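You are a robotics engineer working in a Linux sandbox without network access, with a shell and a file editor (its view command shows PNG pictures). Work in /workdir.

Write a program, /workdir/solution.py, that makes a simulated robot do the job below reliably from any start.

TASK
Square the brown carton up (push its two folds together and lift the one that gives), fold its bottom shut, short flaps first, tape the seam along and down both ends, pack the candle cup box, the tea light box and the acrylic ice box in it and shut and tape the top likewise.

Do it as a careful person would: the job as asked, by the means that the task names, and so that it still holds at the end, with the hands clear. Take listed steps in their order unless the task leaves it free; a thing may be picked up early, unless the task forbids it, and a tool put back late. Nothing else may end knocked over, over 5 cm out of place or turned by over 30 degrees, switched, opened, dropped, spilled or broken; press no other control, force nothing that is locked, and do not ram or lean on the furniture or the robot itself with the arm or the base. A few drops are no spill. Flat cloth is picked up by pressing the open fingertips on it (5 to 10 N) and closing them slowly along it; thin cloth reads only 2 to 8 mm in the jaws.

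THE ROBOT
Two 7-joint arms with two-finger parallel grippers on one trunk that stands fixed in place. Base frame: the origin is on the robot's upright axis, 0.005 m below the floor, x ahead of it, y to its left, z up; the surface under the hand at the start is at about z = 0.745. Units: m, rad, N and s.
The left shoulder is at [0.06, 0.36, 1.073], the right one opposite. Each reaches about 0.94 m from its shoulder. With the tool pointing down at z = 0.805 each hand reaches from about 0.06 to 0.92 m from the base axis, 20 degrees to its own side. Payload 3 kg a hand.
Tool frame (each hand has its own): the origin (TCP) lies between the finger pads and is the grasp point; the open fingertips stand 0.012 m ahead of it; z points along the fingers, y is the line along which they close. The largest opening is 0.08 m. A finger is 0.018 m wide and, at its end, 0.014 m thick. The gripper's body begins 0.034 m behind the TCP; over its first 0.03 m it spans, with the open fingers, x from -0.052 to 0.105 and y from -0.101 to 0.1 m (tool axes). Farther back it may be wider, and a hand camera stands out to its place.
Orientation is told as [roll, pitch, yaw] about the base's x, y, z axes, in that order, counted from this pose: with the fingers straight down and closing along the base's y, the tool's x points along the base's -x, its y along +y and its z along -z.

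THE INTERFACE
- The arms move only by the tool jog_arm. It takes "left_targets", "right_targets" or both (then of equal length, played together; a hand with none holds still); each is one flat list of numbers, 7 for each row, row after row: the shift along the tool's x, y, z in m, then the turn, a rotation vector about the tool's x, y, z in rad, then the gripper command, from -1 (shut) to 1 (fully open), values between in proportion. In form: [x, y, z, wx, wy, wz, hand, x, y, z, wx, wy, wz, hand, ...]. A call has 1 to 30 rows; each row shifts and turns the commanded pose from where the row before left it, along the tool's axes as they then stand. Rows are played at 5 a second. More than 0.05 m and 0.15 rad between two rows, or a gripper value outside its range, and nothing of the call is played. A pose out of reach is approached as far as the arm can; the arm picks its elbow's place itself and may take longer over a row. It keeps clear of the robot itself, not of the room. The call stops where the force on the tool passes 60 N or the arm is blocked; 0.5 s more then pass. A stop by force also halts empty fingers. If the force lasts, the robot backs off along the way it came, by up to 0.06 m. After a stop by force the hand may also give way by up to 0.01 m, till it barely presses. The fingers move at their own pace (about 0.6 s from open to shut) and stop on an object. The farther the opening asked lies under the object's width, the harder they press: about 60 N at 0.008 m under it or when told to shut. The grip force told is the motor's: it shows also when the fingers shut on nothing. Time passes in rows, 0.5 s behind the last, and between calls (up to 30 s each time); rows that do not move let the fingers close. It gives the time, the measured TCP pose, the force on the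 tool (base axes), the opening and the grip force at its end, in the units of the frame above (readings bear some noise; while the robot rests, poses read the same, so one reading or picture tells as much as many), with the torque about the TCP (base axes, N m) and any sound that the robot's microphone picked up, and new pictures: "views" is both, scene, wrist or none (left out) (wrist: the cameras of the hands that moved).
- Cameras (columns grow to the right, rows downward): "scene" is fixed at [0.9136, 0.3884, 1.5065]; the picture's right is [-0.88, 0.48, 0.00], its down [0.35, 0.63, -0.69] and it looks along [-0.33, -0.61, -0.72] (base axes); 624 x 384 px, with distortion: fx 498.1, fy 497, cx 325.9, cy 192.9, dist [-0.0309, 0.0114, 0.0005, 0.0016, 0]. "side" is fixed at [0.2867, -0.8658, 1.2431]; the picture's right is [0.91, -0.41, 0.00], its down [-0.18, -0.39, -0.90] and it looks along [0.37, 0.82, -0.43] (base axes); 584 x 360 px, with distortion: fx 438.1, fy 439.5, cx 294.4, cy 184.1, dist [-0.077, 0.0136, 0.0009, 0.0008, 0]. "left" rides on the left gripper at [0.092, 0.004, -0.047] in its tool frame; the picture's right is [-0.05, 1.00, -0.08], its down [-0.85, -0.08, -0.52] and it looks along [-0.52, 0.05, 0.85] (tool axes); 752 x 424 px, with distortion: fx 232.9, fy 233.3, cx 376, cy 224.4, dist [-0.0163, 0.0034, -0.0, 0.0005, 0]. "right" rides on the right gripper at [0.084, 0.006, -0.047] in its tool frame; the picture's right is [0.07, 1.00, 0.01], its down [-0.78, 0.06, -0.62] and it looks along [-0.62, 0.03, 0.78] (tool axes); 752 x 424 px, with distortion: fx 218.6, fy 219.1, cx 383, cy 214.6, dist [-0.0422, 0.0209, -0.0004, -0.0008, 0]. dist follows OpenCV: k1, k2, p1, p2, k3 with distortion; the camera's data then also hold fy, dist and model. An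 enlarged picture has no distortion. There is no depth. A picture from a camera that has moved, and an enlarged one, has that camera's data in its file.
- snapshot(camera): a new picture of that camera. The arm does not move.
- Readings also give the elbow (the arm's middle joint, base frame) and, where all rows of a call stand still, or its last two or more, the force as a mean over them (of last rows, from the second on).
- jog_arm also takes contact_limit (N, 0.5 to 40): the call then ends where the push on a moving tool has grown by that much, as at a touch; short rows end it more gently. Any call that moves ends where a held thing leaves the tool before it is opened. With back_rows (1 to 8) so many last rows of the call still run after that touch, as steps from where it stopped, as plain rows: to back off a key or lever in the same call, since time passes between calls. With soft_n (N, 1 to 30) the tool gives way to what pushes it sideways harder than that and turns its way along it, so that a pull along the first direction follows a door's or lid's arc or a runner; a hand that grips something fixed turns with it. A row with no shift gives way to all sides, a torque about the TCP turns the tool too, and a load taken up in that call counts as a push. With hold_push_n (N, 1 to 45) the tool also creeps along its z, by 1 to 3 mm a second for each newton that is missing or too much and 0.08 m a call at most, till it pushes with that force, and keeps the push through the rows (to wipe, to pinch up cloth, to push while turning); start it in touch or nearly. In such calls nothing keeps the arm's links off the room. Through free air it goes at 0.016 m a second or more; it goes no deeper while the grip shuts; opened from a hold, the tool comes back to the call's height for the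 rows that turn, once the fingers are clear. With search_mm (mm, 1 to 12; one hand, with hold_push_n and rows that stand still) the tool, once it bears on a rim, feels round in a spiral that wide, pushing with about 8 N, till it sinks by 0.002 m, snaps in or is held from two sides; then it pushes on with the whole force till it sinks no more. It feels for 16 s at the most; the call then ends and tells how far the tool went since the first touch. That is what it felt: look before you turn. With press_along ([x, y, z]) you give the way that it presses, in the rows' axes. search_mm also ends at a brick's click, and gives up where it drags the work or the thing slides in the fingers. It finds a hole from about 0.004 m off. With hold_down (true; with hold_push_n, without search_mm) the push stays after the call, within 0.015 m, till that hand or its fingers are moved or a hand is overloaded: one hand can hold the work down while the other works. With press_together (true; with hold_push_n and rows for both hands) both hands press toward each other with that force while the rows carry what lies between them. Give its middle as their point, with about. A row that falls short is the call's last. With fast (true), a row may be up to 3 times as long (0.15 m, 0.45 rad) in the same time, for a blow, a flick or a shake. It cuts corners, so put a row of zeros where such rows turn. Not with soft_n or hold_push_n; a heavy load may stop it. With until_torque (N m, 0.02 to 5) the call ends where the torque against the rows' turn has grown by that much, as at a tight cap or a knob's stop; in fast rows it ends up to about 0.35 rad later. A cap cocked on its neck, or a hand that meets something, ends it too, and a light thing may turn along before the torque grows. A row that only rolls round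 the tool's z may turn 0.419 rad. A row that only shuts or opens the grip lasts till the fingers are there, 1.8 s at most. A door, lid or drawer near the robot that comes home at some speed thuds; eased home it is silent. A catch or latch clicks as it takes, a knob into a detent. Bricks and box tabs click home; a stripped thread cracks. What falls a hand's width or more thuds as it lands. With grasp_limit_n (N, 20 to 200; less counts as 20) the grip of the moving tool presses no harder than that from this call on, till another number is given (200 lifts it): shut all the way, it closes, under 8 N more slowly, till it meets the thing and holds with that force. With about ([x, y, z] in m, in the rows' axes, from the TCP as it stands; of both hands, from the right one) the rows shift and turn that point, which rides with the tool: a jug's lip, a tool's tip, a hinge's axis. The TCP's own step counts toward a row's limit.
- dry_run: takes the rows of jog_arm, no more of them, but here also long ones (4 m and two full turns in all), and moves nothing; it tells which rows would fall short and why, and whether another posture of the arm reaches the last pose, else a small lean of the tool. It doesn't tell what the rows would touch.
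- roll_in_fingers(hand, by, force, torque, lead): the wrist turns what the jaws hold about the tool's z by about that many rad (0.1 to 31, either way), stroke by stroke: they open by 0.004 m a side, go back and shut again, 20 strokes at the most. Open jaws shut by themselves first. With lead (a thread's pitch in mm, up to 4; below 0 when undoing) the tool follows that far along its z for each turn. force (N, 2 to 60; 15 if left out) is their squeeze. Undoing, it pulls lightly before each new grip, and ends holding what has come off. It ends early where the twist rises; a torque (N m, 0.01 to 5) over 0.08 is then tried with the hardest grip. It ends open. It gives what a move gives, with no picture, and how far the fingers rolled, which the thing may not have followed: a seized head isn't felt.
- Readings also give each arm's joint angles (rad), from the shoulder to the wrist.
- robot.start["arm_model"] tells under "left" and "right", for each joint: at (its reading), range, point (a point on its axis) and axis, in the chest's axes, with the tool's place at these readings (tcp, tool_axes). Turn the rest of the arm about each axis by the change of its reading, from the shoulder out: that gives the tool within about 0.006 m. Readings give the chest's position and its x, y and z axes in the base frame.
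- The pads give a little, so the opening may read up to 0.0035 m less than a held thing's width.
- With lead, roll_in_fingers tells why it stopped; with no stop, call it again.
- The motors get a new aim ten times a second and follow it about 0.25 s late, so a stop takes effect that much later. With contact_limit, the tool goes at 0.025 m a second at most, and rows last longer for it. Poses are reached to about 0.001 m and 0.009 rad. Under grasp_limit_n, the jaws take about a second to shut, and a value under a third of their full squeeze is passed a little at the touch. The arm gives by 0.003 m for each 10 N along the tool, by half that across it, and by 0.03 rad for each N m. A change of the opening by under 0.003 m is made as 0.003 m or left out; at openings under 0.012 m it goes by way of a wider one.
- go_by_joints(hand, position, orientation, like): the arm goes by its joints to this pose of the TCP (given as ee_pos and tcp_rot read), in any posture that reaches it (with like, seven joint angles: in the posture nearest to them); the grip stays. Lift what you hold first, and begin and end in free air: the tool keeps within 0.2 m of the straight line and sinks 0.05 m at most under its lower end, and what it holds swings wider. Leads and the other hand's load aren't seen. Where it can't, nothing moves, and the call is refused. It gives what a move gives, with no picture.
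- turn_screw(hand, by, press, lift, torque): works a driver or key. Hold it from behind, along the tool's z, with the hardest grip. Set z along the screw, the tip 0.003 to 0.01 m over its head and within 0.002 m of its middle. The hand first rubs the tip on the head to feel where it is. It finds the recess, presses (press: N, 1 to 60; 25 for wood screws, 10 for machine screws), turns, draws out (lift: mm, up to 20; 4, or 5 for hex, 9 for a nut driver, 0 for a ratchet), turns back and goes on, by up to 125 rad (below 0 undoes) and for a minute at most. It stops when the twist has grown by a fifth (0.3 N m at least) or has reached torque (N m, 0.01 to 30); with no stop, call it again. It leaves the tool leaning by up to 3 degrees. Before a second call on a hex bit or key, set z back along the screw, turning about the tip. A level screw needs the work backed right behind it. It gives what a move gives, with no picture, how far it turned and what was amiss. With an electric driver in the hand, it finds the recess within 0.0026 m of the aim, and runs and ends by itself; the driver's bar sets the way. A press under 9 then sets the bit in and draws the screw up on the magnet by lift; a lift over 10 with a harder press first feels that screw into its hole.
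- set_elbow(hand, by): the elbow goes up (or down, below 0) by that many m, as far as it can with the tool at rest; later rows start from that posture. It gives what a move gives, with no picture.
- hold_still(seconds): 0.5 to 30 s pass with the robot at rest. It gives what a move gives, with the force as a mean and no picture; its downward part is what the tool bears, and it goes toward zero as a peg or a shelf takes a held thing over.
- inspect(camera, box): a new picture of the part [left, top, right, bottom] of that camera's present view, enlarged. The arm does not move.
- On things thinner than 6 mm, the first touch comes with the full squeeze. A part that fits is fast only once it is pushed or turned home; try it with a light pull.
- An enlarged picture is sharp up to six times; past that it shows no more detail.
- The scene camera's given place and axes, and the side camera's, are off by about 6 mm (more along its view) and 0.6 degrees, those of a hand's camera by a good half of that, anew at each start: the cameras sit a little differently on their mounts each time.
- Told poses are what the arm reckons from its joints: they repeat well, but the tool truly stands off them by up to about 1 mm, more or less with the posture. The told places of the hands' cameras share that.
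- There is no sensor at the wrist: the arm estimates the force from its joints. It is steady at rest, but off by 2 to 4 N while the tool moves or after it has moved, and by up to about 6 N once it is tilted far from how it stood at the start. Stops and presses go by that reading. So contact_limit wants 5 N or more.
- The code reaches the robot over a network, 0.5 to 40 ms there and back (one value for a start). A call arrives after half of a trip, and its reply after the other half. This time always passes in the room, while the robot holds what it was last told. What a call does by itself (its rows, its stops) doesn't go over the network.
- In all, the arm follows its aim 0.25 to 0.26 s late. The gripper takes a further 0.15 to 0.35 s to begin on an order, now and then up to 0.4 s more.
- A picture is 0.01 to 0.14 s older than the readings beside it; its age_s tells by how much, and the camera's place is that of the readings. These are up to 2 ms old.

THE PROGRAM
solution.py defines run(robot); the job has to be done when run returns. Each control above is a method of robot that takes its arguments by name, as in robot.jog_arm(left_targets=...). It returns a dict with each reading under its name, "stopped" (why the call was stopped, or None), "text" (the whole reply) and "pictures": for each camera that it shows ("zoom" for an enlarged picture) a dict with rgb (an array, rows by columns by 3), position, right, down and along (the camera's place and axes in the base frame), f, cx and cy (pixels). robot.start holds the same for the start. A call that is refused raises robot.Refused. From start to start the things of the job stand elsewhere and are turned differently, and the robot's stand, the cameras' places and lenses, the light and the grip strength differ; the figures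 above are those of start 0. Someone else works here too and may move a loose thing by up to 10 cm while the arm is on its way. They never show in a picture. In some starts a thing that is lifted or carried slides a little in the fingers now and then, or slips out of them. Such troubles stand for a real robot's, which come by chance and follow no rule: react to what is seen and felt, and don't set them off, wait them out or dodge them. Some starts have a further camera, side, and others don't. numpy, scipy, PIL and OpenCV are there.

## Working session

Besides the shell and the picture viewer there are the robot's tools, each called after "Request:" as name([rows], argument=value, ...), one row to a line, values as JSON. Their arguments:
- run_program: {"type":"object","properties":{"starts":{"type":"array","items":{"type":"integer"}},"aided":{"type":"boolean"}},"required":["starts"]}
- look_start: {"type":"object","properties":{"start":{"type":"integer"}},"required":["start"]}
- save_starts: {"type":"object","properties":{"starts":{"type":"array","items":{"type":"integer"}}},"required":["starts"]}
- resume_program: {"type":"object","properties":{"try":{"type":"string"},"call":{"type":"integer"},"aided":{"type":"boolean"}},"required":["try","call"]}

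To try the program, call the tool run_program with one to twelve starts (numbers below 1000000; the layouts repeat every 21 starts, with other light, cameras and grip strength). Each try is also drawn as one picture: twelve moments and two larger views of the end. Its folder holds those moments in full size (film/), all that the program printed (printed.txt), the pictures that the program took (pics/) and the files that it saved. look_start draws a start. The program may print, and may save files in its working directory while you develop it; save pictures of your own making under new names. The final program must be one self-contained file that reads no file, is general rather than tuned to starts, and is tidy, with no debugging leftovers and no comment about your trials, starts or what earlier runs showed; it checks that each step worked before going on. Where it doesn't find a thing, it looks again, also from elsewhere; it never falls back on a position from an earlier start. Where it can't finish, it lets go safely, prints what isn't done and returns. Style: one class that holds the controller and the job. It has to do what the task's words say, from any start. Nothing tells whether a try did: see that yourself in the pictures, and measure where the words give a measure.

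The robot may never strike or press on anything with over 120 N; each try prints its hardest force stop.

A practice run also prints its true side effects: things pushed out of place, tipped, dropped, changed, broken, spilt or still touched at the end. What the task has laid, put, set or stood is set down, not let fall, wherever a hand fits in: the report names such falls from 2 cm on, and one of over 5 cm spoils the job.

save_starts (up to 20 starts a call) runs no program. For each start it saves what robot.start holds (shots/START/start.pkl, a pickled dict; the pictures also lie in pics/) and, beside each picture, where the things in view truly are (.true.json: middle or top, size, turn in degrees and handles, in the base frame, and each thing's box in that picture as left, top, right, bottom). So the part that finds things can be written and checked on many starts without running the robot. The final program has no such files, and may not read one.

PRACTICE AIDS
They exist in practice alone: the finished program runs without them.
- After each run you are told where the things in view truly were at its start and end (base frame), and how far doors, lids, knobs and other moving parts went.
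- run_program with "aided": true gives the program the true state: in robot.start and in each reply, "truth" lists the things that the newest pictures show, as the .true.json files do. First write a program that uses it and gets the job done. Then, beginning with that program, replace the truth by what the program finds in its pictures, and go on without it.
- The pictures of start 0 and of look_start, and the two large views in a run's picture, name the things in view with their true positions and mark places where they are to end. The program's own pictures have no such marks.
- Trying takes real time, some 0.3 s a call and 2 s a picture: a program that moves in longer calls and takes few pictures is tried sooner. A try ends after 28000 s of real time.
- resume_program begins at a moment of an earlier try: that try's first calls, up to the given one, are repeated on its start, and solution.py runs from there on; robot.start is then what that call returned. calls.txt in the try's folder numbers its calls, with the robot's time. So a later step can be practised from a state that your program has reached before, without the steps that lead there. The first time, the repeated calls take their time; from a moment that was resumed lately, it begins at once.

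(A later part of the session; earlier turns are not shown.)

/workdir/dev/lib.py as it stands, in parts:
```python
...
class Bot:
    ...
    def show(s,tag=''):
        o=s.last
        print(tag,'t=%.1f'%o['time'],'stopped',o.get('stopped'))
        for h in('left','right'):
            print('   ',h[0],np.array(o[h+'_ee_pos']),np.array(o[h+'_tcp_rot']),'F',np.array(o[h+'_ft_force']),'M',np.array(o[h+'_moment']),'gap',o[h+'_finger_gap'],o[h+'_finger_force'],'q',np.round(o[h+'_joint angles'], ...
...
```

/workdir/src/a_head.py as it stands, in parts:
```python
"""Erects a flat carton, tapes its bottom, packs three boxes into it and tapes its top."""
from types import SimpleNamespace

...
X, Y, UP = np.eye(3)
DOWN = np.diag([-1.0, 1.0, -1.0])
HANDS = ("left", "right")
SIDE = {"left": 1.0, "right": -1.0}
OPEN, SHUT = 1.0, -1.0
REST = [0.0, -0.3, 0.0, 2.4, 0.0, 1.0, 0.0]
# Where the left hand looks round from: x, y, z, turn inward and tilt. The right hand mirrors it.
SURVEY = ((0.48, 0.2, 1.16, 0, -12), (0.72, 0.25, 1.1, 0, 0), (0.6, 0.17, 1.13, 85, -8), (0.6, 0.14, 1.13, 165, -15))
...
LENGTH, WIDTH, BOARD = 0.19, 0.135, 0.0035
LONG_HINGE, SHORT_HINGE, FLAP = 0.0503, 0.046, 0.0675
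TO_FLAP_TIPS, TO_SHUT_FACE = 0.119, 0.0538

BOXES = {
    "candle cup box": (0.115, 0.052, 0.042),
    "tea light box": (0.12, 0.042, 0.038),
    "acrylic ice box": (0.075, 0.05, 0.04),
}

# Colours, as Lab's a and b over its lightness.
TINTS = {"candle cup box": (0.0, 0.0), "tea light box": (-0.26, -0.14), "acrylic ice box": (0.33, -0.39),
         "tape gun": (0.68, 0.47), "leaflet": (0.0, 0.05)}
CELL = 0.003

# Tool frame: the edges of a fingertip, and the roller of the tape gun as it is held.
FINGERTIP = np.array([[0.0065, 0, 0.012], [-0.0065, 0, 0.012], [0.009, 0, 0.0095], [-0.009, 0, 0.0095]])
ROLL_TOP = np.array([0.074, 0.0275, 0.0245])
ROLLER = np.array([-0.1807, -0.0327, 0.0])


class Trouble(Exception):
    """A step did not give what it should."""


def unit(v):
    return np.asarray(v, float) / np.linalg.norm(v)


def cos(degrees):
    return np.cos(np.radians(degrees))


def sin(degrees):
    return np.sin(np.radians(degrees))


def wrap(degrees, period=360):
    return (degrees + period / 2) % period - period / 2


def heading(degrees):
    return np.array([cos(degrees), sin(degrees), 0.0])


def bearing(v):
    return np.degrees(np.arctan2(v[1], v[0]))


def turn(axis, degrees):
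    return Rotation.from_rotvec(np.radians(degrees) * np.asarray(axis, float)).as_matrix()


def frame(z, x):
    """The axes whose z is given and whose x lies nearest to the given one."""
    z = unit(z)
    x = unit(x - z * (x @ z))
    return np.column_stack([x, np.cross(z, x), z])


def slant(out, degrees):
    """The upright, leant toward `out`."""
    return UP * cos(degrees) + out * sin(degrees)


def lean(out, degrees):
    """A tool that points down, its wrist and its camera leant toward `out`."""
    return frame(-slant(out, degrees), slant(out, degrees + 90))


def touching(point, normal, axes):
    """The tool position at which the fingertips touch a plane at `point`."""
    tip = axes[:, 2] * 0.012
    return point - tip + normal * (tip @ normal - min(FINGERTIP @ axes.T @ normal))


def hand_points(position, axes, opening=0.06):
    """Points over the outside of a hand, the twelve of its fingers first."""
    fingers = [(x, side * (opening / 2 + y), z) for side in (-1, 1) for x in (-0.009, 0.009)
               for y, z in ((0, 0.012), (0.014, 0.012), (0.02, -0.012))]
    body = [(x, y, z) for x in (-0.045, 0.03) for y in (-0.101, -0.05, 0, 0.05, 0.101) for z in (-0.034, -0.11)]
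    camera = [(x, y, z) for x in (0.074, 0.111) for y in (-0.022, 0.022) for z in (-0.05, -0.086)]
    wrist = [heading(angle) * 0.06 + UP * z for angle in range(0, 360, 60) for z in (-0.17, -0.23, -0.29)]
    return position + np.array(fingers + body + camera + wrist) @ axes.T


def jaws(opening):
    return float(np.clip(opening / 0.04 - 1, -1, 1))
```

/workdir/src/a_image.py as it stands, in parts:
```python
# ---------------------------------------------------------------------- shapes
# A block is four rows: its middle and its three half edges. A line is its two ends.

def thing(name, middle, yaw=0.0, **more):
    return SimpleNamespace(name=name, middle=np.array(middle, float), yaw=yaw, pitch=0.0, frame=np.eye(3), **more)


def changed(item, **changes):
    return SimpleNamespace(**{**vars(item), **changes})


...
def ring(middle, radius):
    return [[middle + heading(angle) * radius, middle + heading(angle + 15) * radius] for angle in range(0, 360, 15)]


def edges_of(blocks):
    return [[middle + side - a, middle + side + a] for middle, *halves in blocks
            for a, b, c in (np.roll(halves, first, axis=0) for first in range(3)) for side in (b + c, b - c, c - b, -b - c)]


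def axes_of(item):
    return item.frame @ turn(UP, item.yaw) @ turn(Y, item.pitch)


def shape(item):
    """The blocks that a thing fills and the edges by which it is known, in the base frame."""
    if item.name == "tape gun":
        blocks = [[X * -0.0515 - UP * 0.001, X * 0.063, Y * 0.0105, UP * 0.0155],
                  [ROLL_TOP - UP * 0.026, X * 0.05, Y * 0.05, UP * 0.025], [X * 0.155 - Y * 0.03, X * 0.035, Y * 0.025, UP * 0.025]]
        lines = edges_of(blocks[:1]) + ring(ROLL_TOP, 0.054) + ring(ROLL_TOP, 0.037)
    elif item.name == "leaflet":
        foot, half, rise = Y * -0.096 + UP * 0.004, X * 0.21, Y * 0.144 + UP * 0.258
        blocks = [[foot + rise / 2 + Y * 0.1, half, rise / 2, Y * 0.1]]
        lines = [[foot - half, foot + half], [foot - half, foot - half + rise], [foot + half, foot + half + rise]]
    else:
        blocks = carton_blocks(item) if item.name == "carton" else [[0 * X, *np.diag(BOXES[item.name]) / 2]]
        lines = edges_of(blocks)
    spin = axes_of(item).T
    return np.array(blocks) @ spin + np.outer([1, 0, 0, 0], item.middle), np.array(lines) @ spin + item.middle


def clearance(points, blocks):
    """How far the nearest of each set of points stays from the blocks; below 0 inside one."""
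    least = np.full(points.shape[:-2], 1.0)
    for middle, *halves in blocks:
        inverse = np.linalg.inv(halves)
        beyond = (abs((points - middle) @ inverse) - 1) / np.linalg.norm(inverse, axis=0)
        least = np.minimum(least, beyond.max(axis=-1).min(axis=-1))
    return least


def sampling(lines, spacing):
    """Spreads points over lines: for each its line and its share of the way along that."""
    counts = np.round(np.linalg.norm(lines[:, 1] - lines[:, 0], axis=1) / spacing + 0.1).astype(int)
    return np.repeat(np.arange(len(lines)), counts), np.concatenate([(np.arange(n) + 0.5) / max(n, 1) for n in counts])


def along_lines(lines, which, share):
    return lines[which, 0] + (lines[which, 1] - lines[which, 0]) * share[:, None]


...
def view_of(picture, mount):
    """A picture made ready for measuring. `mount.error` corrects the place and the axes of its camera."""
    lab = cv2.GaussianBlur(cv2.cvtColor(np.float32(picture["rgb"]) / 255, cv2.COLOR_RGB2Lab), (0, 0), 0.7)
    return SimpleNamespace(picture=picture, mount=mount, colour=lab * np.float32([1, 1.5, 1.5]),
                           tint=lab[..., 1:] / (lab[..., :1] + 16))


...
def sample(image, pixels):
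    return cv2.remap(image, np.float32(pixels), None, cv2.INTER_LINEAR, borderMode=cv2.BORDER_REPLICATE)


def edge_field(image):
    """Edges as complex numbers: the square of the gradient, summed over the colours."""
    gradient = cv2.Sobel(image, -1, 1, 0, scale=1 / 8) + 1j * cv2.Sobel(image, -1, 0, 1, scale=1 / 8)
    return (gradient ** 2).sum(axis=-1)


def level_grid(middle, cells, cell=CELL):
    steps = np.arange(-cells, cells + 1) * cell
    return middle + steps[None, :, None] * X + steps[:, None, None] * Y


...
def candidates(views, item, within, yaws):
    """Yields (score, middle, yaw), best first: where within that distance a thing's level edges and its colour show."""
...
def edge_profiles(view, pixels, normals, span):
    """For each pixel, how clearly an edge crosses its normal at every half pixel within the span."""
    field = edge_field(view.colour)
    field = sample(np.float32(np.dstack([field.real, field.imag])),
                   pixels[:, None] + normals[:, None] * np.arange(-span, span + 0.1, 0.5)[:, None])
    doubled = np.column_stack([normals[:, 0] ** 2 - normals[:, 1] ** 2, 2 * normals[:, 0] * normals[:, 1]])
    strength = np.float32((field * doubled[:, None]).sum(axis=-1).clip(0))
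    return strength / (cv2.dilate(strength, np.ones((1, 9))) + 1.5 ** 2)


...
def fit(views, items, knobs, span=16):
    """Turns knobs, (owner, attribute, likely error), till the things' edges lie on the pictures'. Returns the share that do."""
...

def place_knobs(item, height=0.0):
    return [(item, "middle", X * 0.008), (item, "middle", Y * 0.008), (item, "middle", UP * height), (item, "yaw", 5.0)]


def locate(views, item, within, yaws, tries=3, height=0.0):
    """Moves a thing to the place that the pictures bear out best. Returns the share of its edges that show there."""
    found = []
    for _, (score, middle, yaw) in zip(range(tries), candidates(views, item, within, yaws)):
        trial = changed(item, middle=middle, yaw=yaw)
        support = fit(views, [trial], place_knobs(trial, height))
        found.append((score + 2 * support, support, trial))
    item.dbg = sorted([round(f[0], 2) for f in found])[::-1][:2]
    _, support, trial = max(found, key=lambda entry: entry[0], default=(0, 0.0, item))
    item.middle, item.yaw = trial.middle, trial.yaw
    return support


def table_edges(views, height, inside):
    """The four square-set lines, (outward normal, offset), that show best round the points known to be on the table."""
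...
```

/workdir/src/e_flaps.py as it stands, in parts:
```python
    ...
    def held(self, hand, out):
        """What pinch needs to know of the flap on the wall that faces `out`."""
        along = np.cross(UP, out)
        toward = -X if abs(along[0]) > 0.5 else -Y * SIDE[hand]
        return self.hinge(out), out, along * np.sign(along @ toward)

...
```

```bash
cd /workdir && cat > src/b_motion.py <<'E'
class CartonJob:
    """Drives the two arms through the whole job."""

    def __init__(self, robot):
        self.robot = robot
        self.reading = robot.start
        self.aim = {hand: self.pose(hand) for hand in HANDS}
        self.grip = {hand: OPEN for hand in HANDS}
        self.mounts = {hand: SimpleNamespace(error=np.zeros(6)) for hand in HANDS}
        self.table, self.table_edges = TABLE, []
        self.carton = self.gun = self.leaflet = None
        self.boxes = []
        self.work = self.gun_home = self.load = self.roller = None

    # ------------------------------------------------------------------ moving

    def pose(self, hand):
        axes = Rotation.from_euler("xyz", self.reading[hand + "_tcp_rot"]).as_matrix() @ DOWN
        return np.array(self.reading[hand + "_ee_pos"]), axes

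    def force(self, hand):
        return np.array(self.reading[hand + "_ft_force"])

    def gap(self, hand):
        return self.reading[hand + "_finger_gap"]

    def rows(self, goals, speed, spin):
        """Divides the ways through the goals, (position, axes, grip) for each hand, into rows."""
        now = {hand: (*self.aim[hand], self.grip[hand]) for hand in goals}
        rows = {hand: [] for hand in goals}
        for stage in zip(*goals.values()):
            legs, count = {}, 1
            for hand, goal in zip(goals, stage):
                start = now[hand]
                goal = tuple(goal) + (None,) * (3 - len(goal))
                end = now[hand] = tuple(a if b is None else b for a, b in zip(start, goal))
                first, last = (swing_and_roll(hand, *pose[:2]) for pose in (start, end))
                angle = np.linalg.norm((last - first)[:3]) + abs(last[3] - first[3])
                count = max(count, int(np.ceil(max(np.linalg.norm(end[0] - start[0]) / speed, angle / spin) / 0.2)))
                legs[hand] = start[0], end[0], first, last, end[2]
            for hand, (here, there, first, last, grip) in legs.items():
                for share in np.arange(1, count + 1) / count:
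                    angles = first + (last - first) * share
                    axes = Rotation.from_rotvec(angles[:3]) * Rotation.from_rotvec(UP * angles[3])
                    rows[hand].append((here + (there - here) * share, axes.as_matrix() @ DOWN, grip))
        return rows

    def targets(self, hand, rows):
        position, axes = self.aim[hand]
        numbers = []
        for there, to_axes, grip in rows:
            numbers += [*axes.T @ (there - position), *Rotation.from_matrix(axes.T @ to_axes).as_rotvec(), grip]
            position, axes = there, to_axes
        return [float(number) for number in numbers]

    def follow(self, goals, speed=0.22, spin=0.7, **options):
        """Moves the hands through their goals. Returns False where a touch ended the move."""
        rows = self.rows(goals, speed, spin)
        for first in range(0, len(next(iter(rows.values()))), 30):
            part = {hand: rows[hand][first:first + 30] for hand in rows}
            targets = {hand + "_targets": self.targets(hand, part[hand]) for hand in part}
            self.reading = self.robot.jog_arm(**targets, **options)
            stopped, short = self.reading["stopped"], "out of reach" in self.reading["text"]
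            for hand in part:
                self.aim[hand] = self.pose(hand) if stopped or short else part[hand][-1][:2]
                self.grip[hand] = part[hand][-1][2]
            if stopped and "contact_limit" in options:
                return False
            require(not stopped and not short, stopped or "a pose was out of reach")
        return True

    def move(self, *stages, **options):
        """Moves the hands together through stages, each a goal for every hand."""
        return self.follow({hand: [stage[hand] for stage in stages] for hand in stages[0]}, **options)

    def shift(self, hands, by, **options):
        return self.move({hand: (self.aim[hand][0] + by,) for hand in hands}, **options)

    def withdraw(self, hands, distance, speed=0.1):
        self.move({hand: back_from(self.aim[hand], distance) for hand in hands}, speed=speed)

    def settle(self, hands=HANDS, grip=None, **options):
        """Lets the hands rest, so that their forces read true, and sets their fingers."""
        self.follow({hand: [(None, None, grip)] * 3 for hand in hands}, **options)

    def wait(self, seconds):
        self.reading = self.robot.hold_still(seconds=seconds)

    def above(self, hand, position, axes):
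        """A place over all things on the table, as nearly above a pose as the arm reaches."""
        position = np.r_[position[:2], max(position[2], self.table + 0.32)]
        while np.linalg.norm(wrist(hand, position, axes)) > 0.97 * ARM:
            position = position + unit((shoulder(hand) - position) * [1, 1, 0]) * 0.005
        return position

    def travel(self, goals):
        """Goes up, over and down to goals in free air. What the hands then lack is made up in the next move."""
        self.follow({hand: [(self.above(hand, *self.aim[hand]),), (self.above(hand, *goal[:2]), *goal[1:]), goal, goal]
                     for hand, goal in goals.items()})
        self.aim.update({hand: self.pose(hand) for hand in goals})

    def home(self, *hands):
        """Brings hands aside, and unwinds an arm whose shoulder has twisted on the way."""
        goals = {hand: (np.array([0.47, 0.4 * SIDE[hand] - 0.08, self.table + 0.33]), DOWN) for hand in hands}
        if any(np.linalg.norm(self.aim[hand][0] - goals[hand][0]) > 0.02 for hand in hands):
            self.travel(goals)
        for hand in hands:
            if abs(self.reading[hand + "_joint angles"][2]) > 0.6:
                self.reading = self.robot.go_by_joints(hand=hand, position=self.aim[hand][0].tolist(),
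                                                       orientation=[0, 0, 0], like=REST)
                self.aim[hand] = self.pose(hand)

E
cat > src/c_look.py <<'E'
    # ------------------------------------------------------------------ looking

    def look(self, hands=HANDS):
        self.settle(hands, views="wrist")
        return [view_of(self.reading["pictures"][hand], self.mounts[hand]) for hand in hands]

    def look_round(self, offset):
        views = []
        for x, y, z, inward, tilt in SURVEY:
            self.move({hand: (offset + [x, y * SIDE[hand], z], lean(-heading(-inward * SIDE[hand]), tilt), OPEN)
                       for hand in HANDS})
            views += self.look()
        self.home(*HANDS)
        return views

    def make_out(self, views):
        """Finds the things of the job anywhere ahead. Returns the names of those that do not show."""
        middle = np.array([0.65, -0.05, 0.0])
        self.boxes = [thing(name, middle + UP * (TABLE + size[2] / 2)) for name, size in BOXES.items()]
        support = {box.name: locate(views, box, 0.55, np.arange(0, 180, 6), height=0.012) for box in self.boxes}
        self.table = np.median([box.middle[2] - BOXES[box.name][2] / 2 for box in self.boxes])
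        self.gun = thing("tape gun", middle + UP * (self.table + 0.029))
        self.carton = thing("carton", middle + UP * (self.table + BOARD), lying=True, angle=FLAT, folds=np.zeros(4), lower_fold=0)
        support.update({item.name: locate(views, item, 0.6, np.arange(-180, 180, 3)) for item in (self.gun, self.carton)})
        return [name for name in support if support[name] < 0.27]

    def survey(self):
        """Finds the things, the table's height and edges, and how the hands' cameras truly sit."""
        for offset in (Y * -0.06, X * 0.03 - Y * 0.15):
            views = self.look_round(offset)
            missing = self.make_out(views)
            if not missing:
                break
        require(not missing, "not to be seen: " + ", ".join(missing))
        things = [*self.boxes, self.gun, self.carton]
        rise = self.touch_table(things) - self.table
        self.table += rise
        for item in things:
            item.middle = item.middle + UP * rise
        errors = [(mount, "error", step) for mount in self.mounts.values() for step in np.diag([0.003] * 3 + [0.006] * 3)]
        fit(views, things, errors + [knob for item in things for knob in knobs_of(item)])
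        self.leaflet = thing("leaflet", [0.8, -0.05, self.table])
        if locate(views, self.leaflet, 0.5, np.arange(-180, 20, 2), tries=10) < 0.45:
            self.leaflet = None
        self.table_edges = table_edges(views, self.table, np.array([item.middle for item in [*things, self.leaflet] if item]))
        self.gun_home = changed(self.gun)

    def touch_table(self, things):
        """Feels for the table's height at a bare spot among the things."""
        blocks = blocks_of(things)
        spots = np.random.default_rng(0).dirichlet([0.5] * len(things), 300) @ [item.middle for item in things]
        spots[:, 2] = self.table + 0.012
        ways = [(hand, spot, lean(heading(yaw), 0)) for spot in spots for hand in HANDS for yaw in (135, 180, 225)]
        hand, spot, axes = max(ways, key=lambda way: min(clearance(hand_points(*way[1:], SHUT)[:12], blocks), 0.04,
                                                         0.97 - strain(*way)) - 0.03 * way[1][0])
        self.travel({hand: (spot + UP * 0.025, axes, jaws(0.014))})
        require(not self.move({hand: (spot - UP * 0.02,)}, speed=0.012, contact_limit=6), "the table is not where it seems")
        height = self.pose(hand)[0][2] - 0.0123
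        self.home(hand)
        return height

    def vantage(self, hand, target, swing):
        """A pose from which a hand's camera has a clear view of a place."""
        out = heading(bearing(shoulder(hand) - target) - swing * SIDE[hand])
        for away in (0.2, 0.14, 0.08, 0.02):
            pose = np.r_[(target + out * away)[:2], self.table + 0.33], lean(out, 150 * away - 15), OPEN
            if pose[0][0] > 0.3 and strain(hand, *pose[:2]) < 0.97:
                break
        return pose

    def find(self, item):
        """Looks where a thing is now, from a second place if need be. Returns the views that show it."""
        hands = sorted(HANDS, key=lambda hand: np.linalg.norm(shoulder(hand) - item.middle))
        if item is not self.carton or item.lying:
            self.home(hands.pop())
        for swing in (15, 45):
            self.travel({hand: self.vantage(hand, item.middle, swing) for hand in hands})
            views = self.look(hands)
            seen = changed(item)
            if locate(views, seen, 0.14, item.yaw + np.arange(-90, 90, 3)) > 0.35:
                vars(item).update(vars(seen))
                return views
        raise RuntimeError("the %s is not to be seen" % item.name)

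    def approach(self, item, goals):
        """Travels to poses close by a thing, and makes sure that it has not been moved meanwhile."""
        self.travel(goals)
        views, there, elsewhere = self.look(list(goals)), changed(item), changed(item)
        gain = locate(views, elsewhere, 0.12, item.yaw + np.arange(-30, 31, 3)) - fit(views, [there], knobs_of(there))
        seen = elsewhere if gain > 0.12 else there
        self.log("approach", item, there, elsewhere, gain)
        require(np.linalg.norm(seen.middle - item.middle) < 0.008 and abs(seen.yaw - item.yaw) < 6,
                "the %s has been moved" % item.name)

    def find_carton(self):
        """Looks at the standing carton, and at how far each of its upper flaps is folded."""
        views = self.find(self.carton)
        for flap in np.eye(4)[[1, 3, 0, 2]]:
            trials = [changed(self.carton, folds=self.carton.folds * (1 - flap) + flap * fold) for fold in range(-60, 101, 20)]
            self.carton.folds = max([changed(self.carton)] + trials,
                                    key=lambda trial: fit(views, [trial], [(trial, "folds", flap * 8)])).folds
        fit(views, [self.carton], knobs_of(self.carton))
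        self.log("carton", views)

E
cat > src/d_plan.py <<'E'
    # ------------------------------------------------------------------ planning

    def on_table(self, points):
        """How far the outermost of these points lies inside the table's edges."""
        return min((offset - points @ normal).min() for normal, offset in self.table_edges)

    def standing(self, place, yaw, shut, folds=0.0):
        """The squared carton as it would stand on its flaps' tips or on its shut bottom."""
        middle = np.r_[place[:2], self.table + (TO_SHUT_FACE if shut else TO_FLAP_TIPS)]
        return thing("carton", middle, yaw, lying=False, angle=90.0, folds=np.full(4, folds), lower_fold=90 * shut)

    def work_at(self, yaw, long):
        """The hands' outermost poses round a carton at the origin, and points over all that then moves."""
        stages, points = [], []
        for shut in (False, True):
            carton = self.standing(np.zeros(2), yaw, shut, -55.0 * shut)
            stages += [{hand: back_from(pushing(carton, out, *UNDER), 0.05) for hand, out in sides(carton, long).items()}]
            stages += [{"left": on_flap(*flap, 12)} for flap in swivelling(carton, carton.middle, -90)[::3]]
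            points += [outline(changed(carton, yaw=yaw - by)) for by in (0, 30, 60)]
            if long:
                guns = [rolling(carton, *place) for place in TAPE_CORNERS]
                stages += [{"right": (gun.middle, gun.frame @ DOWN)} for gun in guns]
                points += [outline(gun) for gun in guns]
            if shut:
                stages += [bending(held_flaps(carton, long), *stage) for stage in ((107, 0.08), (55, 0))]
            elif long:
                stages += [clasping(carton, *stage) for stage in ((0, 0, -0.03), (0.06, 60, 0), (0.06, 120, 0), (-0.048, 180, -0.03))]
        poses = [(hand, *pose[:2]) for stage in stages for hand, pose in stage.items()]
        return poses, np.concatenate(points + [hand_points(*pose[1:]) for pose in poses])

    def plan_work(self):
        """Chooses where the carton is to stand, and its yaws for work on the long and on the short flaps."""
        fixed, gun, boxes = blocks_of([self.leaflet]), blocks_of([self.gun]), blocks_of(self.boxes)
        turns = {long: [(yaw, *self.work_at(yaw, long)) for yaw in yaws]
                 for long, yaws in ((True, range(-10, 21, 5)), (False, (-100, -90, -80)))}

        def merit(place, yaw, poses, points):
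            reach = 0.7 * (1 - max(strain(hand, position + place, axes) for hand, position, axes in poses))
            margins = np.array([reach, clearance(points + place, fixed), self.on_table(place) - 0.11])
            spared = min(clearance(points + place, gun), 0.03) * 3 + min(clearance(points + place, boxes), 0.03)
            return spared - np.exp(-margins / 0.015).sum() - abs(wrap(yaw, 90)) * 0.004, yaw, points + place

        places = [np.array([x, y, 0.0]) for x in np.arange(0.44, 0.71, 0.02) for y in np.arange(-0.26, 0.2, 0.02)]
        plans = [(place, *(max((merit(place, *option) for option in turns[long]), key=first) for long in (True, False)))
                 for place in places if self.on_table(place) > 0.1]
        require(plans, "there is no room on the table")
        place, long, short = max(plans, key=lambda plan: plan[1][0] + plan[2][0] - 0.3 * np.linalg.norm(plan[0] - [0.56, -0.12, 0]))
        self.work = SimpleNamespace(place=place, yaws={True: long[1], False: short[1]}, points=np.concatenate([long[2], short[2]]))
        self.log("work", long[0], short[0])

    def plan_opening(self):
        """Chooses where the flat carton is to be opened. Returns it there, and points over all that moves for that."""
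        fixed, options = blocks_of([self.leaflet, self.gun]), []
        to_middle = X * WIDTH / 2
        for yaw in self.carton.yaw + np.arange(-100, 101, 10):
            flat = changed(self.carton, middle=UP * self.carton.middle[2] - turn(UP, yaw) @ to_middle, yaw=yaw)
            stages = [opening(flat, *stage) for stage in OPENING[::3]] + [raising(changed(flat, angle=35))]
            poses = [(hand, *pose[:2]) for stage in stages for hand, pose in stage.items()]
            points = np.concatenate([hand_points(*pose[1:]) for pose in poses] + [outline(flat)])
            for place in level_grid(self.work.place, 5, 0.025).reshape(-1, 3):
                goal = changed(flat, middle=flat.middle + place)
                reach = 0.7 * (1 - max(strain(hand, position + place, axes) for hand, position, axes in poses))
                margins = np.array([reach, clearance(points + place, fixed), self.on_table(place) - 0.08,
                                    self.on_table(goal.middle - heading(yaw) * LENGTH / 2) - 0.05])
                effort = np.linalg.norm(place - self.work.place) + 0.002 * abs(yaw - self.carton.yaw) + 0.003 * abs(wrap(yaw - 90, 180))
                options.append((np.exp(-margins / 0.015).sum() + effort, goal, points + place))
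        least = min(clearance(outline(self.carton), fixed), 0.01) - 0.003
        for _, goal, points in sorted(options, key=first):
            swept = np.concatenate([outline(step) for step in between(self.carton, goal)])
            if clearance(swept, fixed) > least:
                return goal, np.concatenate([points, swept])
        raise RuntimeError("there is no room to open the carton")

    def others(self, item):
        return [other for other in (self.leaflet, self.gun, self.carton, *self.boxes) if other and other.name != item.name]

    def grip_room(self, item, blocks, pitch=0):
        """The room, in reach and round the hand, that the best grip on a thing has."""
        return max(min(0.7 * (1 - strain(hand, *pose[:2])), clearance(hand_points(*pose), blocks))
                   for hand, pose in grips(item, pitch))

    def free_spot(self, item, busy, yaws=(0,)):
        """The thing at the nearest place, its own if that will do, that is clear of the busy points and good to grip at."""
        others = self.others(item)
        solid = blocks_of(others)
        boxes = blocks_of([other for other in others if other.name in BOXES])
        later = np.concatenate([solid, blocks_of([self.standing(self.work.place, self.work.yaws[False], True, -55.0)])])
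        busy = busy[busy[:, 2] < self.table + 0.1]
        trials = [(np.linalg.norm(middle - item.middle) + abs(by) * 0.0004, changed(item, middle=middle, yaw=item.yaw + by))
                  for middle in level_grid(item.middle, 25, 0.02).reshape(-1, 3) if self.on_table(middle) > 0.035 for by in yaws]
        trials = [item] + [trial for _, trial in sorted(trials, key=first)]
        for margin in (0.02, 0.01, 0.002):
            for trial in trials:
                if (clearance(busy, blocks_of([trial])) > margin and self.grip_room(trial, later) > margin
                        and (trial is item or self.on_table(outline(trial)) > margin - 0.015
                             and clearance(outline(trial), solid) > 0.008 and clearance(outline(trial), boxes) > 0.03 + margin)):
                    return trial
        raise RuntimeError("there is no room for the " + item.name)

E
python3 - <<'E'
import re
h=open('/workdir/src/a_head.py').read()
a=h.index('class Trouble'); b=h.index('def unit')
h=h[:a]+'''def require(condition, complaint):
    if not condition:
        raise RuntimeError(complaint)


def first(entry):
    return entry[0]


# ---------------------------------------------------------------------- geometry

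'''+h[b:]
h=h.replace("REST = [","ARM, TABLE = 0.715, 0.743\nREST = [")
h=h.replace("TO_FLAP_TIPS, TO_SHUT_FACE = 0.119, 0.0538\n",'''TO_FLAP_TIPS, TO_SHUT_FACE = 0.119, 0.0538
FLAT = 2.0
# Opening it: the angle between its walls, how far the hands press past the folds, and the lean of each hand.
OPENING = ((FLAT, -0.02, 10, 20), (FLAT, 0, 10, 20), (FLAT, 0.018, 10, 20), (6, 0.018, 10, 20), (15, 0.012, 10, 20),
           (30, 0.007, 10, 20), (45, 0.005, 12, 25), (60, 0.001, 25, 30), (72, 0.001, 31, 30), (83, 0.001, 31, 30))
# Pushing a flap: its fold, how far from its hinge it is touched, and the hand's lean.
UNDER = (-62, 0.052, 62)
# The roller's outermost places: along the seam, over the carton's middle, and the slope of the gun.
TAPE_CORNERS = ((0.14, 0.1, 10), (0.14, 0.007, 10), (-0.085, 0.062, -45), (-0.12, 0.064, -65), (-0.11, 0.005, -65))
''')
a=h.index('def hand_points'); b=h.index('def jaws')
h=h[:a]+h[b:]
h=h.replace('''# Tool frame: the edges of a fingertip, and the roller of the tape gun as it is held.''','# The edges of a fingertip in the tool frame; two places on the tape gun, from where it is gripped.')
h=h.replace("ROLLER = np.array([-0.1807","ROLLER = np.array([0.1807")
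h+='''def back_from(pose, distance):
    return (pose[0] - pose[1][:, 2] * distance, *pose[1:])


def raised(pose, height):
    return (pose[0] + UP * height, *pose[1:])


# ---------------------------------------------------------------------- the arms

def shoulder(hand):
    return np.array([0.06, 0.36 * SIDE[hand], 1.073])


def wrist(hand, position, axes):
    """Where the wrist's joint stands from the shoulder."""
    flange = position - axes[:, 2] * 0.21 - shoulder(hand)
    return flange - 0.088 * unit(flange - axes[:, 2] * (flange @ axes[:, 2]))


def middle_roll(hand, position):
    return bearing(position - shoulder(hand)) - 45 * SIDE[hand]


def roll_of(hand, position, axes):
    """By how many degrees the tool is rolled from the middle of the wrist's range."""
    return wrap(bearing([axes[1, 1] - axes[0, 0], -axes[1, 0] - axes[0, 1]]) - middle_roll(hand, position))


def swing_and_roll(hand, position, axes):
    """Splits an orientation into a tilt and a roll that stays in the wrist's range."""
    normal = np.cross(-UP, axes[:, 2])
    tilt = normal / max(np.linalg.norm(normal), 1e-9) * np.arccos(np.clip(-axes[2, 2], -1, 1))
    return np.r_[tilt, np.radians(middle_roll(hand, position) + roll_of(hand, position, axes))]


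def strain(hand, position, axes):
    """How near a pose comes to an end of the arm's reach or of the wrist's roll. 1 is the end."""
    reach = np.linalg.norm(wrist(hand, position, axes)) / ARM
    return max(reach, NEAR - reach, 0.7 + 0.3 * abs(roll_of(hand, position, axes)) / 158)


def hand_points(position, axes, grip=OPEN):
    """Points over the outside of a hand, the twelve of its fingers first."""
    fingers = [(x, side * (0.02 * (grip + 1) + y), z) for side in (-1, 1) for x in (-0.009, 0.009)
               for y, z in ((0, 0.012), (0.014, 0.012), (0.02, -0.012))]
    body = [(x, y, z) for x in (-0.045, 0.03) for y in (-0.101, -0.05, 0, 0.05, 0.101) for z in (-0.034, -0.07, -0.11)]
    camera = [(x, y, z) for x in (0.074, 0.111) for y in (-0.022, 0.022) for z in (-0.05, -0.086)]
    arm = [(x, y, z) for x, y in ((0.06, 0), (0, 0.06), (-0.06, 0), (0, -0.06)) for z in (-0.16, -0.2, -0.24, -0.29)]
    return position + np.array(fingers + body + camera + arm) @ axes.T


'''
h=h.replace("CELL = 0.003\n","CELL = 0.003\nNEAR = 1.3\n")
open('/workdir/src/a_head.py','w').write(h)
s=open('/workdir/src/a_image.py').read()
a=s.index('def place_knobs'); b=s.index('def locate')
s=s[:a]+'''def knobs_of(item, height=0.0):
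    knobs = [(item, "middle", X * 0.008), (item, "middle", Y * 0.008), (item, "middle", UP * height), (item, "yaw", 5.0)]
    if item.name == "carton" and item.angle != FLAT:
        knobs += [(item, "angle", 6.0)] + [(item, "folds", flap * 10) for flap in np.eye(4) if not item.lying]
    return knobs


'''+s[b:]
s=s.replace('place_knobs','knobs_of')
s=s.replace('''    for _, (score, middle, yaw) in zip(range(tries), candidates(views, item, within, yaws)):
''','''    for score, middle, yaw in islice(candidates(views, item, within, yaws), tries):
''')
s=s.replace("    item.middle, item.yaw = trial.middle, trial.yaw\n","    vars(item).update(vars(trial))\n").replace("    item.dbg = sorted([round(f[0], 2) for f in found])[::-1][:2]\n","")
s=s.replace('''def clearance(points, blocks):
    """How far the nearest of each set of points stays from the blocks; below 0 inside one."""
    least = np.full(points.shape[:-2], 1.0)
    for middle, *halves in blocks:
        inverse = np.linalg.inv(halves)
        beyond = (abs((points - middle) @ inverse) - 1) / np.linalg.norm(inverse, axis=0)
        least = np.minimum(least, beyond.max(axis=-1).min(axis=-1))
    return least
''','''def blocks_of(items):
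    return np.concatenate([np.zeros((0, 4, 3))] + [shape(item)[0] for item in items if item])


def outline(item):
    """Points along the edges of a thing's blocks."""
    lines = edges_of(shape(item)[0])
    return np.concatenate([along_lines(lines, *sampling(lines, 0.03)), lines[::3].reshape(-1, 3)])


def between(item, goal):
    """A thing at steps along its straight way to a goal."""
    count = int(np.linalg.norm(goal.middle - item.middle) / 0.03 + abs(goal.yaw - item.yaw) / 10) + 2
    return [changed(item, middle=middle, yaw=yaw)
            for middle, yaw in zip(np.linspace(item.middle, goal.middle, count), np.linspace(item.yaw, goal.yaw, count))]


def clearance(points, blocks):
    """How far the nearest of the points stays from the blocks; below 0 inside one."""
    inverse = np.linalg.inv(blocks[:, 1:])
    beyond = (abs((points - blocks[:, :1]) @ inverse) - 1) / np.linalg.norm(inverse, axis=1, keepdims=True)
    return beyond.max(axis=-1).min(initial=1.0)
''')
a=s.index('def edges_of'); b=s.index('def axes_of')
s=s[:a]+'''def edges_of(blocks):
    ends = [[np.r_[1, np.roll([end, a, b], axis)] for end in (-1, 1)] for a in (-1, 1) for b in (-1, 1) for axis in range(3)]
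    return np.einsum("eki,bij->bekj", ends, blocks).reshape(-1, 2, 3)


'''+s[b:]
s=s.replace('''def edges_of(blocks):
    ends = [[np.r_[1, np.roll([end, a, b], axis)] for end in (-1, 1)] for a in (-1, 1) for b in (-1, 1) for axis in range(3)]
    return np.einsum("eki,bij->bekj", ends, blocks)''','''def edges_of(blocks):
    return np.einsum("eki,bij->bekj", BLOCK_EDGES, blocks)''')
s=s.replace('''A line is its two ends.
''','''A line is its two ends.
BLOCK_EDGES = np.array([[np.r_[1, np.roll([end, a, b], axis)] for end in (-1, 1)]
                        for a in (-1, 1) for b in (-1, 1) for axis in range(3)])

''')
s=s.replace("lines = edges_of(blocks[:1]) + ring(ROLL_TOP, 0.054) + ring(ROLL_TOP, 0.037)","lines = [*edges_of(blocks[:1]), *ring(ROLL_TOP, 0.054), *ring(ROLL_TOP, 0.037)]")
s=s.replace('''    return SimpleNamespace(picture=picture, mount=mount, colour=lab * np.float32([1, 1.5, 1.5]),
                           tint=lab[..., 1:] / (lab[..., :1] + 16))''','''    colour = lab * np.float32([1, 1.5, 1.5])
    edges = edge_field(colour)
    return SimpleNamespace(picture=picture, mount=mount, colour=colour, edges=np.float32(np.dstack([edges.real, edges.imag])),
                           tint=lab[..., 1:] / (lab[..., :1] + 16))''')
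s=s.replace('''    field = edge_field(view.colour)
    field = sample(np.float32(np.dstack([field.real, field.imag])),
                   pixels[:, None]''','''    field = sample(view.edges, pixels[:, None]''')
open('/workdir/src/a_image.py','w').write(s)
h=open('/workdir/src/a_head.py').read().replace("from types import","from itertools import islice\nfrom types import"); open('/workdir/src/a_head.py','w').write(h)
E
cat > src/a_poses.py <<'E'
# ---------------------------------------------------------------------- poses of the hands

def opening(carton, angle, press, prop_lean, lift_lean):
    """Both hands at the folds of the lying carton: one props the fold on the table, the other lifts the one that gives."""
    along, edge = heading(carton.yaw), FINGERTIP[3]
    prop, lifter = HANDS if along[1] < 0 else HANDS[::-1]
    low = carton.middle - along * LENGTH / 2
    high = carton.middle + along * LENGTH / 2 + slant(along, 90 - angle) * WIDTH
    prop_axes, lift_axes = lean(-along, prop_lean), lean(along, lift_lean)
    height = 0.0155 * sin(prop_lean) + 0.0025 * cos(prop_lean) + 0.0004 - BOARD
    steep = angle > 50
    inward = press / 2 + steep * (height * cos(angle) - BOARD) / sin(angle)
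    return {prop: (low + UP * height + along * inward - prop_axes @ edge, prop_axes, jaws(0.04)),
            lifter: (high - unit(high - low) * press / 2 + steep * (UP * 0.003 - along * 0.002) - lift_axes @ edge, lift_axes, jaws(0.04))}


def raising(carton):
    """A hand on the bottom flap of the lying carton's uppermost wall."""
    along, bottom = heading(carton.yaw), heading(carton.yaw - 90)
    hinge = carton.middle + slant(along, 90 - carton.angle) * WIDTH + bottom * LONG_HINGE
    return {"right" if along[1] < 0 else "left": (hinge + slant(bottom, 45) * 0.056, frame(-slant(bottom, 45), along), OPEN)}


def sides(carton, long):
    """The outward direction of the long or the short wall that faces each hand."""
    out = heading(carton.yaw + 90 + (0 if long else carton.angle))
    toward = out if long else heading(carton.yaw)
    return {hand: out * np.sign((out @ toward) * toward[1]) * SIDE[hand] for hand in HANDS}


def hinge_of(carton, out):
    """The middle of the upper hinge of the wall that faces `out`."""
    along, across = heading(carton.yaw), heading(carton.yaw + carton.angle)
    if abs(out @ along) < 0.1:
        return carton.middle + across * np.sign(out @ across) * WIDTH / 2 + UP * LONG_HINGE
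    return carton.middle + along * np.sign(out @ along) * LENGTH / 2 + UP * SHORT_HINGE


def held_flaps(carton, long):
    """For each hand its flap: the hinge, the outward direction and the side of the hand's camera."""
    return {hand: (hinge_of(carton, out), out, np.cross(UP, out) * SIDE[hand]) for hand, out in sides(carton, long).items()}


def on_flap(hinge, out, camera, splay, tilt=None):
    """A hand that holds a flap which is splayed outward by so many degrees."""
    return hinge + slant(out, splay) * 0.05, frame(-slant(out, splay if tilt is None else tilt), camera)


def bending(flaps, splay, lift):
    return {hand: raised(on_flap(*flap, splay), lift) for hand, flap in flaps.items()}


def swivelling(carton, goal, by):
    """The carton's near flap at steps along a turn and a slide to a goal."""
    out = min([*sides(carton, True).values(), *sides(carton, False).values()], key=first)
    flaps = []
    for step in between(carton, changed(carton, middle=goal, yaw=carton.yaw + by)):
        turned = turn(UP, step.yaw - carton.yaw) @ out
        flaps.append((hinge_of(step, turned), turned, np.cross(turned, UP)))
    return flaps


def pushing(carton, out, fold, radius, tilt):
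    """A hand whose fingertips touch a flap, folded inward by `fold`, at `radius` from its hinge."""
    axes, normal = lean(out, tilt), slant(out, 90 - fold)
    tip = min(FINGERTIP @ axes.T, key=lambda point: point @ normal)
    return hinge_of(carton, out) + slant(out, -fold) * radius + normal * BOARD - tip, axes, jaws(0.052)


def holding_shorts(carton, height):
    """The right hand with its open fingertips over both short flaps, so high over their shut place."""
    out = sides(carton, True)["right"]
    return carton.middle + out * 0.03 + UP * (SHORT_HINGE + BOARD + 0.012 + height), frame(-UP, out), OPEN


def clasping(carton, lift, turned, squeeze):
    """Both hands with their fingertips on the long walls of the carton, which is lifted and turned end over end."""
    outs, poses = sides(carton, True), {}
    for hand, out in outs.items():
        axes = turn(outs["left"], turned) @ lean(out, 77 + 26 * turned / 180)
        spot = carton.middle + UP * (lift - 0.009) + out * (WIDTH / 2 + BOARD - squeeze)
        poses[hand] = touching(spot, out, axes), axes, OPEN
    return poses


def seam(carton):
    """The direction of the seam, away from the robot."""
    return heading(wrap(carton.yaw, 180))


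def rolling(carton, along, up, slope):
    """The tape gun with its roller at a place of the carton's section along the seam."""
    ahead = seam(carton)
    axes = frame(np.cross(ahead, UP), -slant(ahead, slope))
    return changed(thing("tape gun", carton.middle + ahead * along + UP * up - axes @ ROLLER), frame=axes)


def grips(item, pitch=0):
    """The ways, (hand, pose), to grip the tape gun by its handle or a box across its width."""
    along = heading(item.yaw)
    if item.name == "tape gun":
        return [("right", (item.middle + UP * 0.001, frame(-UP, -along), jaws(0.055)))]
    _, width, height = BOXES[item.name]
    poses = [(item.middle + UP * (height / 2 - 0.015) + slant(way, pitch) * 0.012, frame(-slant(way, pitch), -way),
              jaws(width + 0.016)) for way in (along, -along)]
    return [(hand, pose) for pose in poses for hand in HANDS]


def presses(item):
    """The ways, (hand, pose), to set fingertips on a thing's top. On the tape gun it is the edge of one pad."""
    if item.name == "tape gun":
        roll = item.middle + axes_of(item) @ ROLL_TOP
        out = unit((roll - shoulder("right")) * [1, 1, 0])
        tools = [frame(-slant(out, -tilt), np.cross(out, UP)) for tilt in (20, 27, 34)]
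        return [("right", (roll - out * 0.04 - axes @ [0, -0.025, 0.012], axes, jaws(0.05))) for axes in tools]
    if item.name == "carton":
        spot, yaws, grip = item.middle + heading(item.yaw) * 0.05 + UP * 0.008, range(0, 360, 45), OPEN
    else:
        spot, yaws, grip = item.middle + UP * BOXES[item.name][2] / 2, (90, 270), jaws(BOXES[item.name][0] - 0.045)
    return [(hand, (spot + UP * 0.012, frame(-UP, heading(item.yaw + yaw)), grip)) for yaw in yaws for hand in HANDS]


def carried(pose, item, goal):
    """Where a hand's pose on a thing comes to when the thing is brought to a goal."""
    spin = axes_of(goal) @ axes_of(item).T
    return goal.middle + spin @ (pose[0] - item.middle), spin @ pose[1]


E
cat > dev/p1.py <<'E'
import sys,pickle,time,glob
exec(''.join(open(f).read() for f in sorted(glob.glob('src/[a-d]_*.py'))))
np.set_printoptions(precision=3,suppress=True,linewidth=200)
j=CartonJob.__new__(CartonJob); j.table=0.74
for y in(0.05,-0.05,-0.15,-0.25):
    for x in(0.46,0.49,0.52,0.55,0.58,0.62,0.66):
        o=[]
        for yaw in(20,10,0,-10,-20):
            W=[np.linalg.norm(wrist('right',g.middle,g.frame@DOWN)) for sh in(0,1) for g in [rolling(j.standing([x,y],yaw,sh),*a) for a in((.13,.11,5),(.104,.007,5),(-.117,.064,-56),(-.106,.005,-56))]]
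            o.append('%3.0f/%3.0f'%(min(W)*1000,max(W)*1000))
        print(x,y,*o)
E
python3 dev/p1.py; ls runs | tail -30 | head -12; grep -l "0.46 0.05" runs/*/printed.txt | tail -1 | xargs tail -29
```

```text
0.46 0.05 185/611 180/573 210/534 263/494 312/456
0.49 0.05 210/639 199/601 221/562 269/522 322/483
0.52 0.05 237/667 220/629 236/589 278/550 333/511
0.55 0.05 265/694 244/657 253/618 289/578 343/539
0.58 0.05 293/723 268/685 272/646 303/606 353/567
0.62 0.05 331/760 303/723 300/684 325/644 370/605
0.66 0.05 369/798 338/761 331/722 350/682 391/643
0.46 -0.05 157/579 115/543 119/505 165/466 218/426
0.49 -0.05 186/608 143/572 138/534 174/495 229/455
0.52 -0.05 216/637 172/601 160/563 187/524 239/485
0.55 -0.05 246/666 201/631 184/593 203/554 250/514
0.58 -0.05 276/695 230/660 210/622 223/583 264/543
0.62 -0.05 316/734 269/699 246/662 252/622 286/583
0.66 -0.05 356/773 309/738 282/701 283/662 312/622
0.46 -0.15 187/563 120/530  65/495  70/458 125/419
0.49 -0.15 213/592 147/560  95/525  89/487 134/448
0.52 -0.15 239/622 175/590 125/555 112/517 147/478
0.55 -0.15 267/652 204/619 154/584 138/547 164/508
0.58 -0.15 295/682 232/649 184/614 165/577 184/538
0.62 -0.15 332/721 271/689 224/654 203/616 215/577
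0.66 -0.15 371/761 311/729 264/694 241/656 248/617
0.46 -0.25 256/564 188/536 119/505  51/471  30/435
0.49 -0.25 275/593 206/565 138/534  74/500  52/463
0.52 -0.25 296/623 227/595 160/563 101/529  78/492
0.55 -0.25 319/653 250/624 184/593 129/558 107/521
0.58 -0.25 342/682 274/654 210/622 158/587 136/550
0.62 -0.25 375/722 308/694 246/662 197/626 175/589
0.66 -0.25 410/762 343/733 282/701 236/666 215/628
044_start16
045_start0
046_start0
047_start0
048_start0
049_start0
050_start0
051_start0
051_start1
051_start10
051_start2
051_start3
(40, 30, 20, 10, 0, -10, -20, -30)
0.46 0.05 ####.... ####.... 
0.49 0.05 ####.... ####.... 
0.52 0.05 .####... .####... 
0.55 0.05 ..###... ..###... 
0.58 0.05 ...##... ..###... 
0.62 0.05 ....#... ...##... 
0.66 0.05 ........ ....#... 
0.46 -0.05 ##...... ###.#... 
0.49 -0.05 ###.#... ###.#... 
0.52 -0.05 #####... #####... 
0.55 -0.05 .#####.. .#####.. 
0.58 -0.05 ..####.. ..####.. 
0.62 -0.05 ...###.. ...###.. 
0.66 -0.05 ....##.. ....##.. 
0.46 -0.15 ###..... ###..... 
0.49 -0.15 ###..... ####.... 
0.52 -0.15 ####.... ####.#.. 
0.55 -0.15 ####.#.. ######.. 
0.58 -0.15 .######. .######. 
0.62 -0.15 ..#####. ..#####. 
0.66 -0.15 ....###. ....###. 
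0.46 -0.25 ####.... ####.... 
0.49 -0.25 ####.... ####.... 
0.52 -0.25 ####.... ####.... 
0.55 -0.25 #####... #####..# 
0.58 -0.25 .####..# ######.# 
0.62 -0.25 ..###### ..###### 
0.66 -0.25 ....#### ....#### 
```

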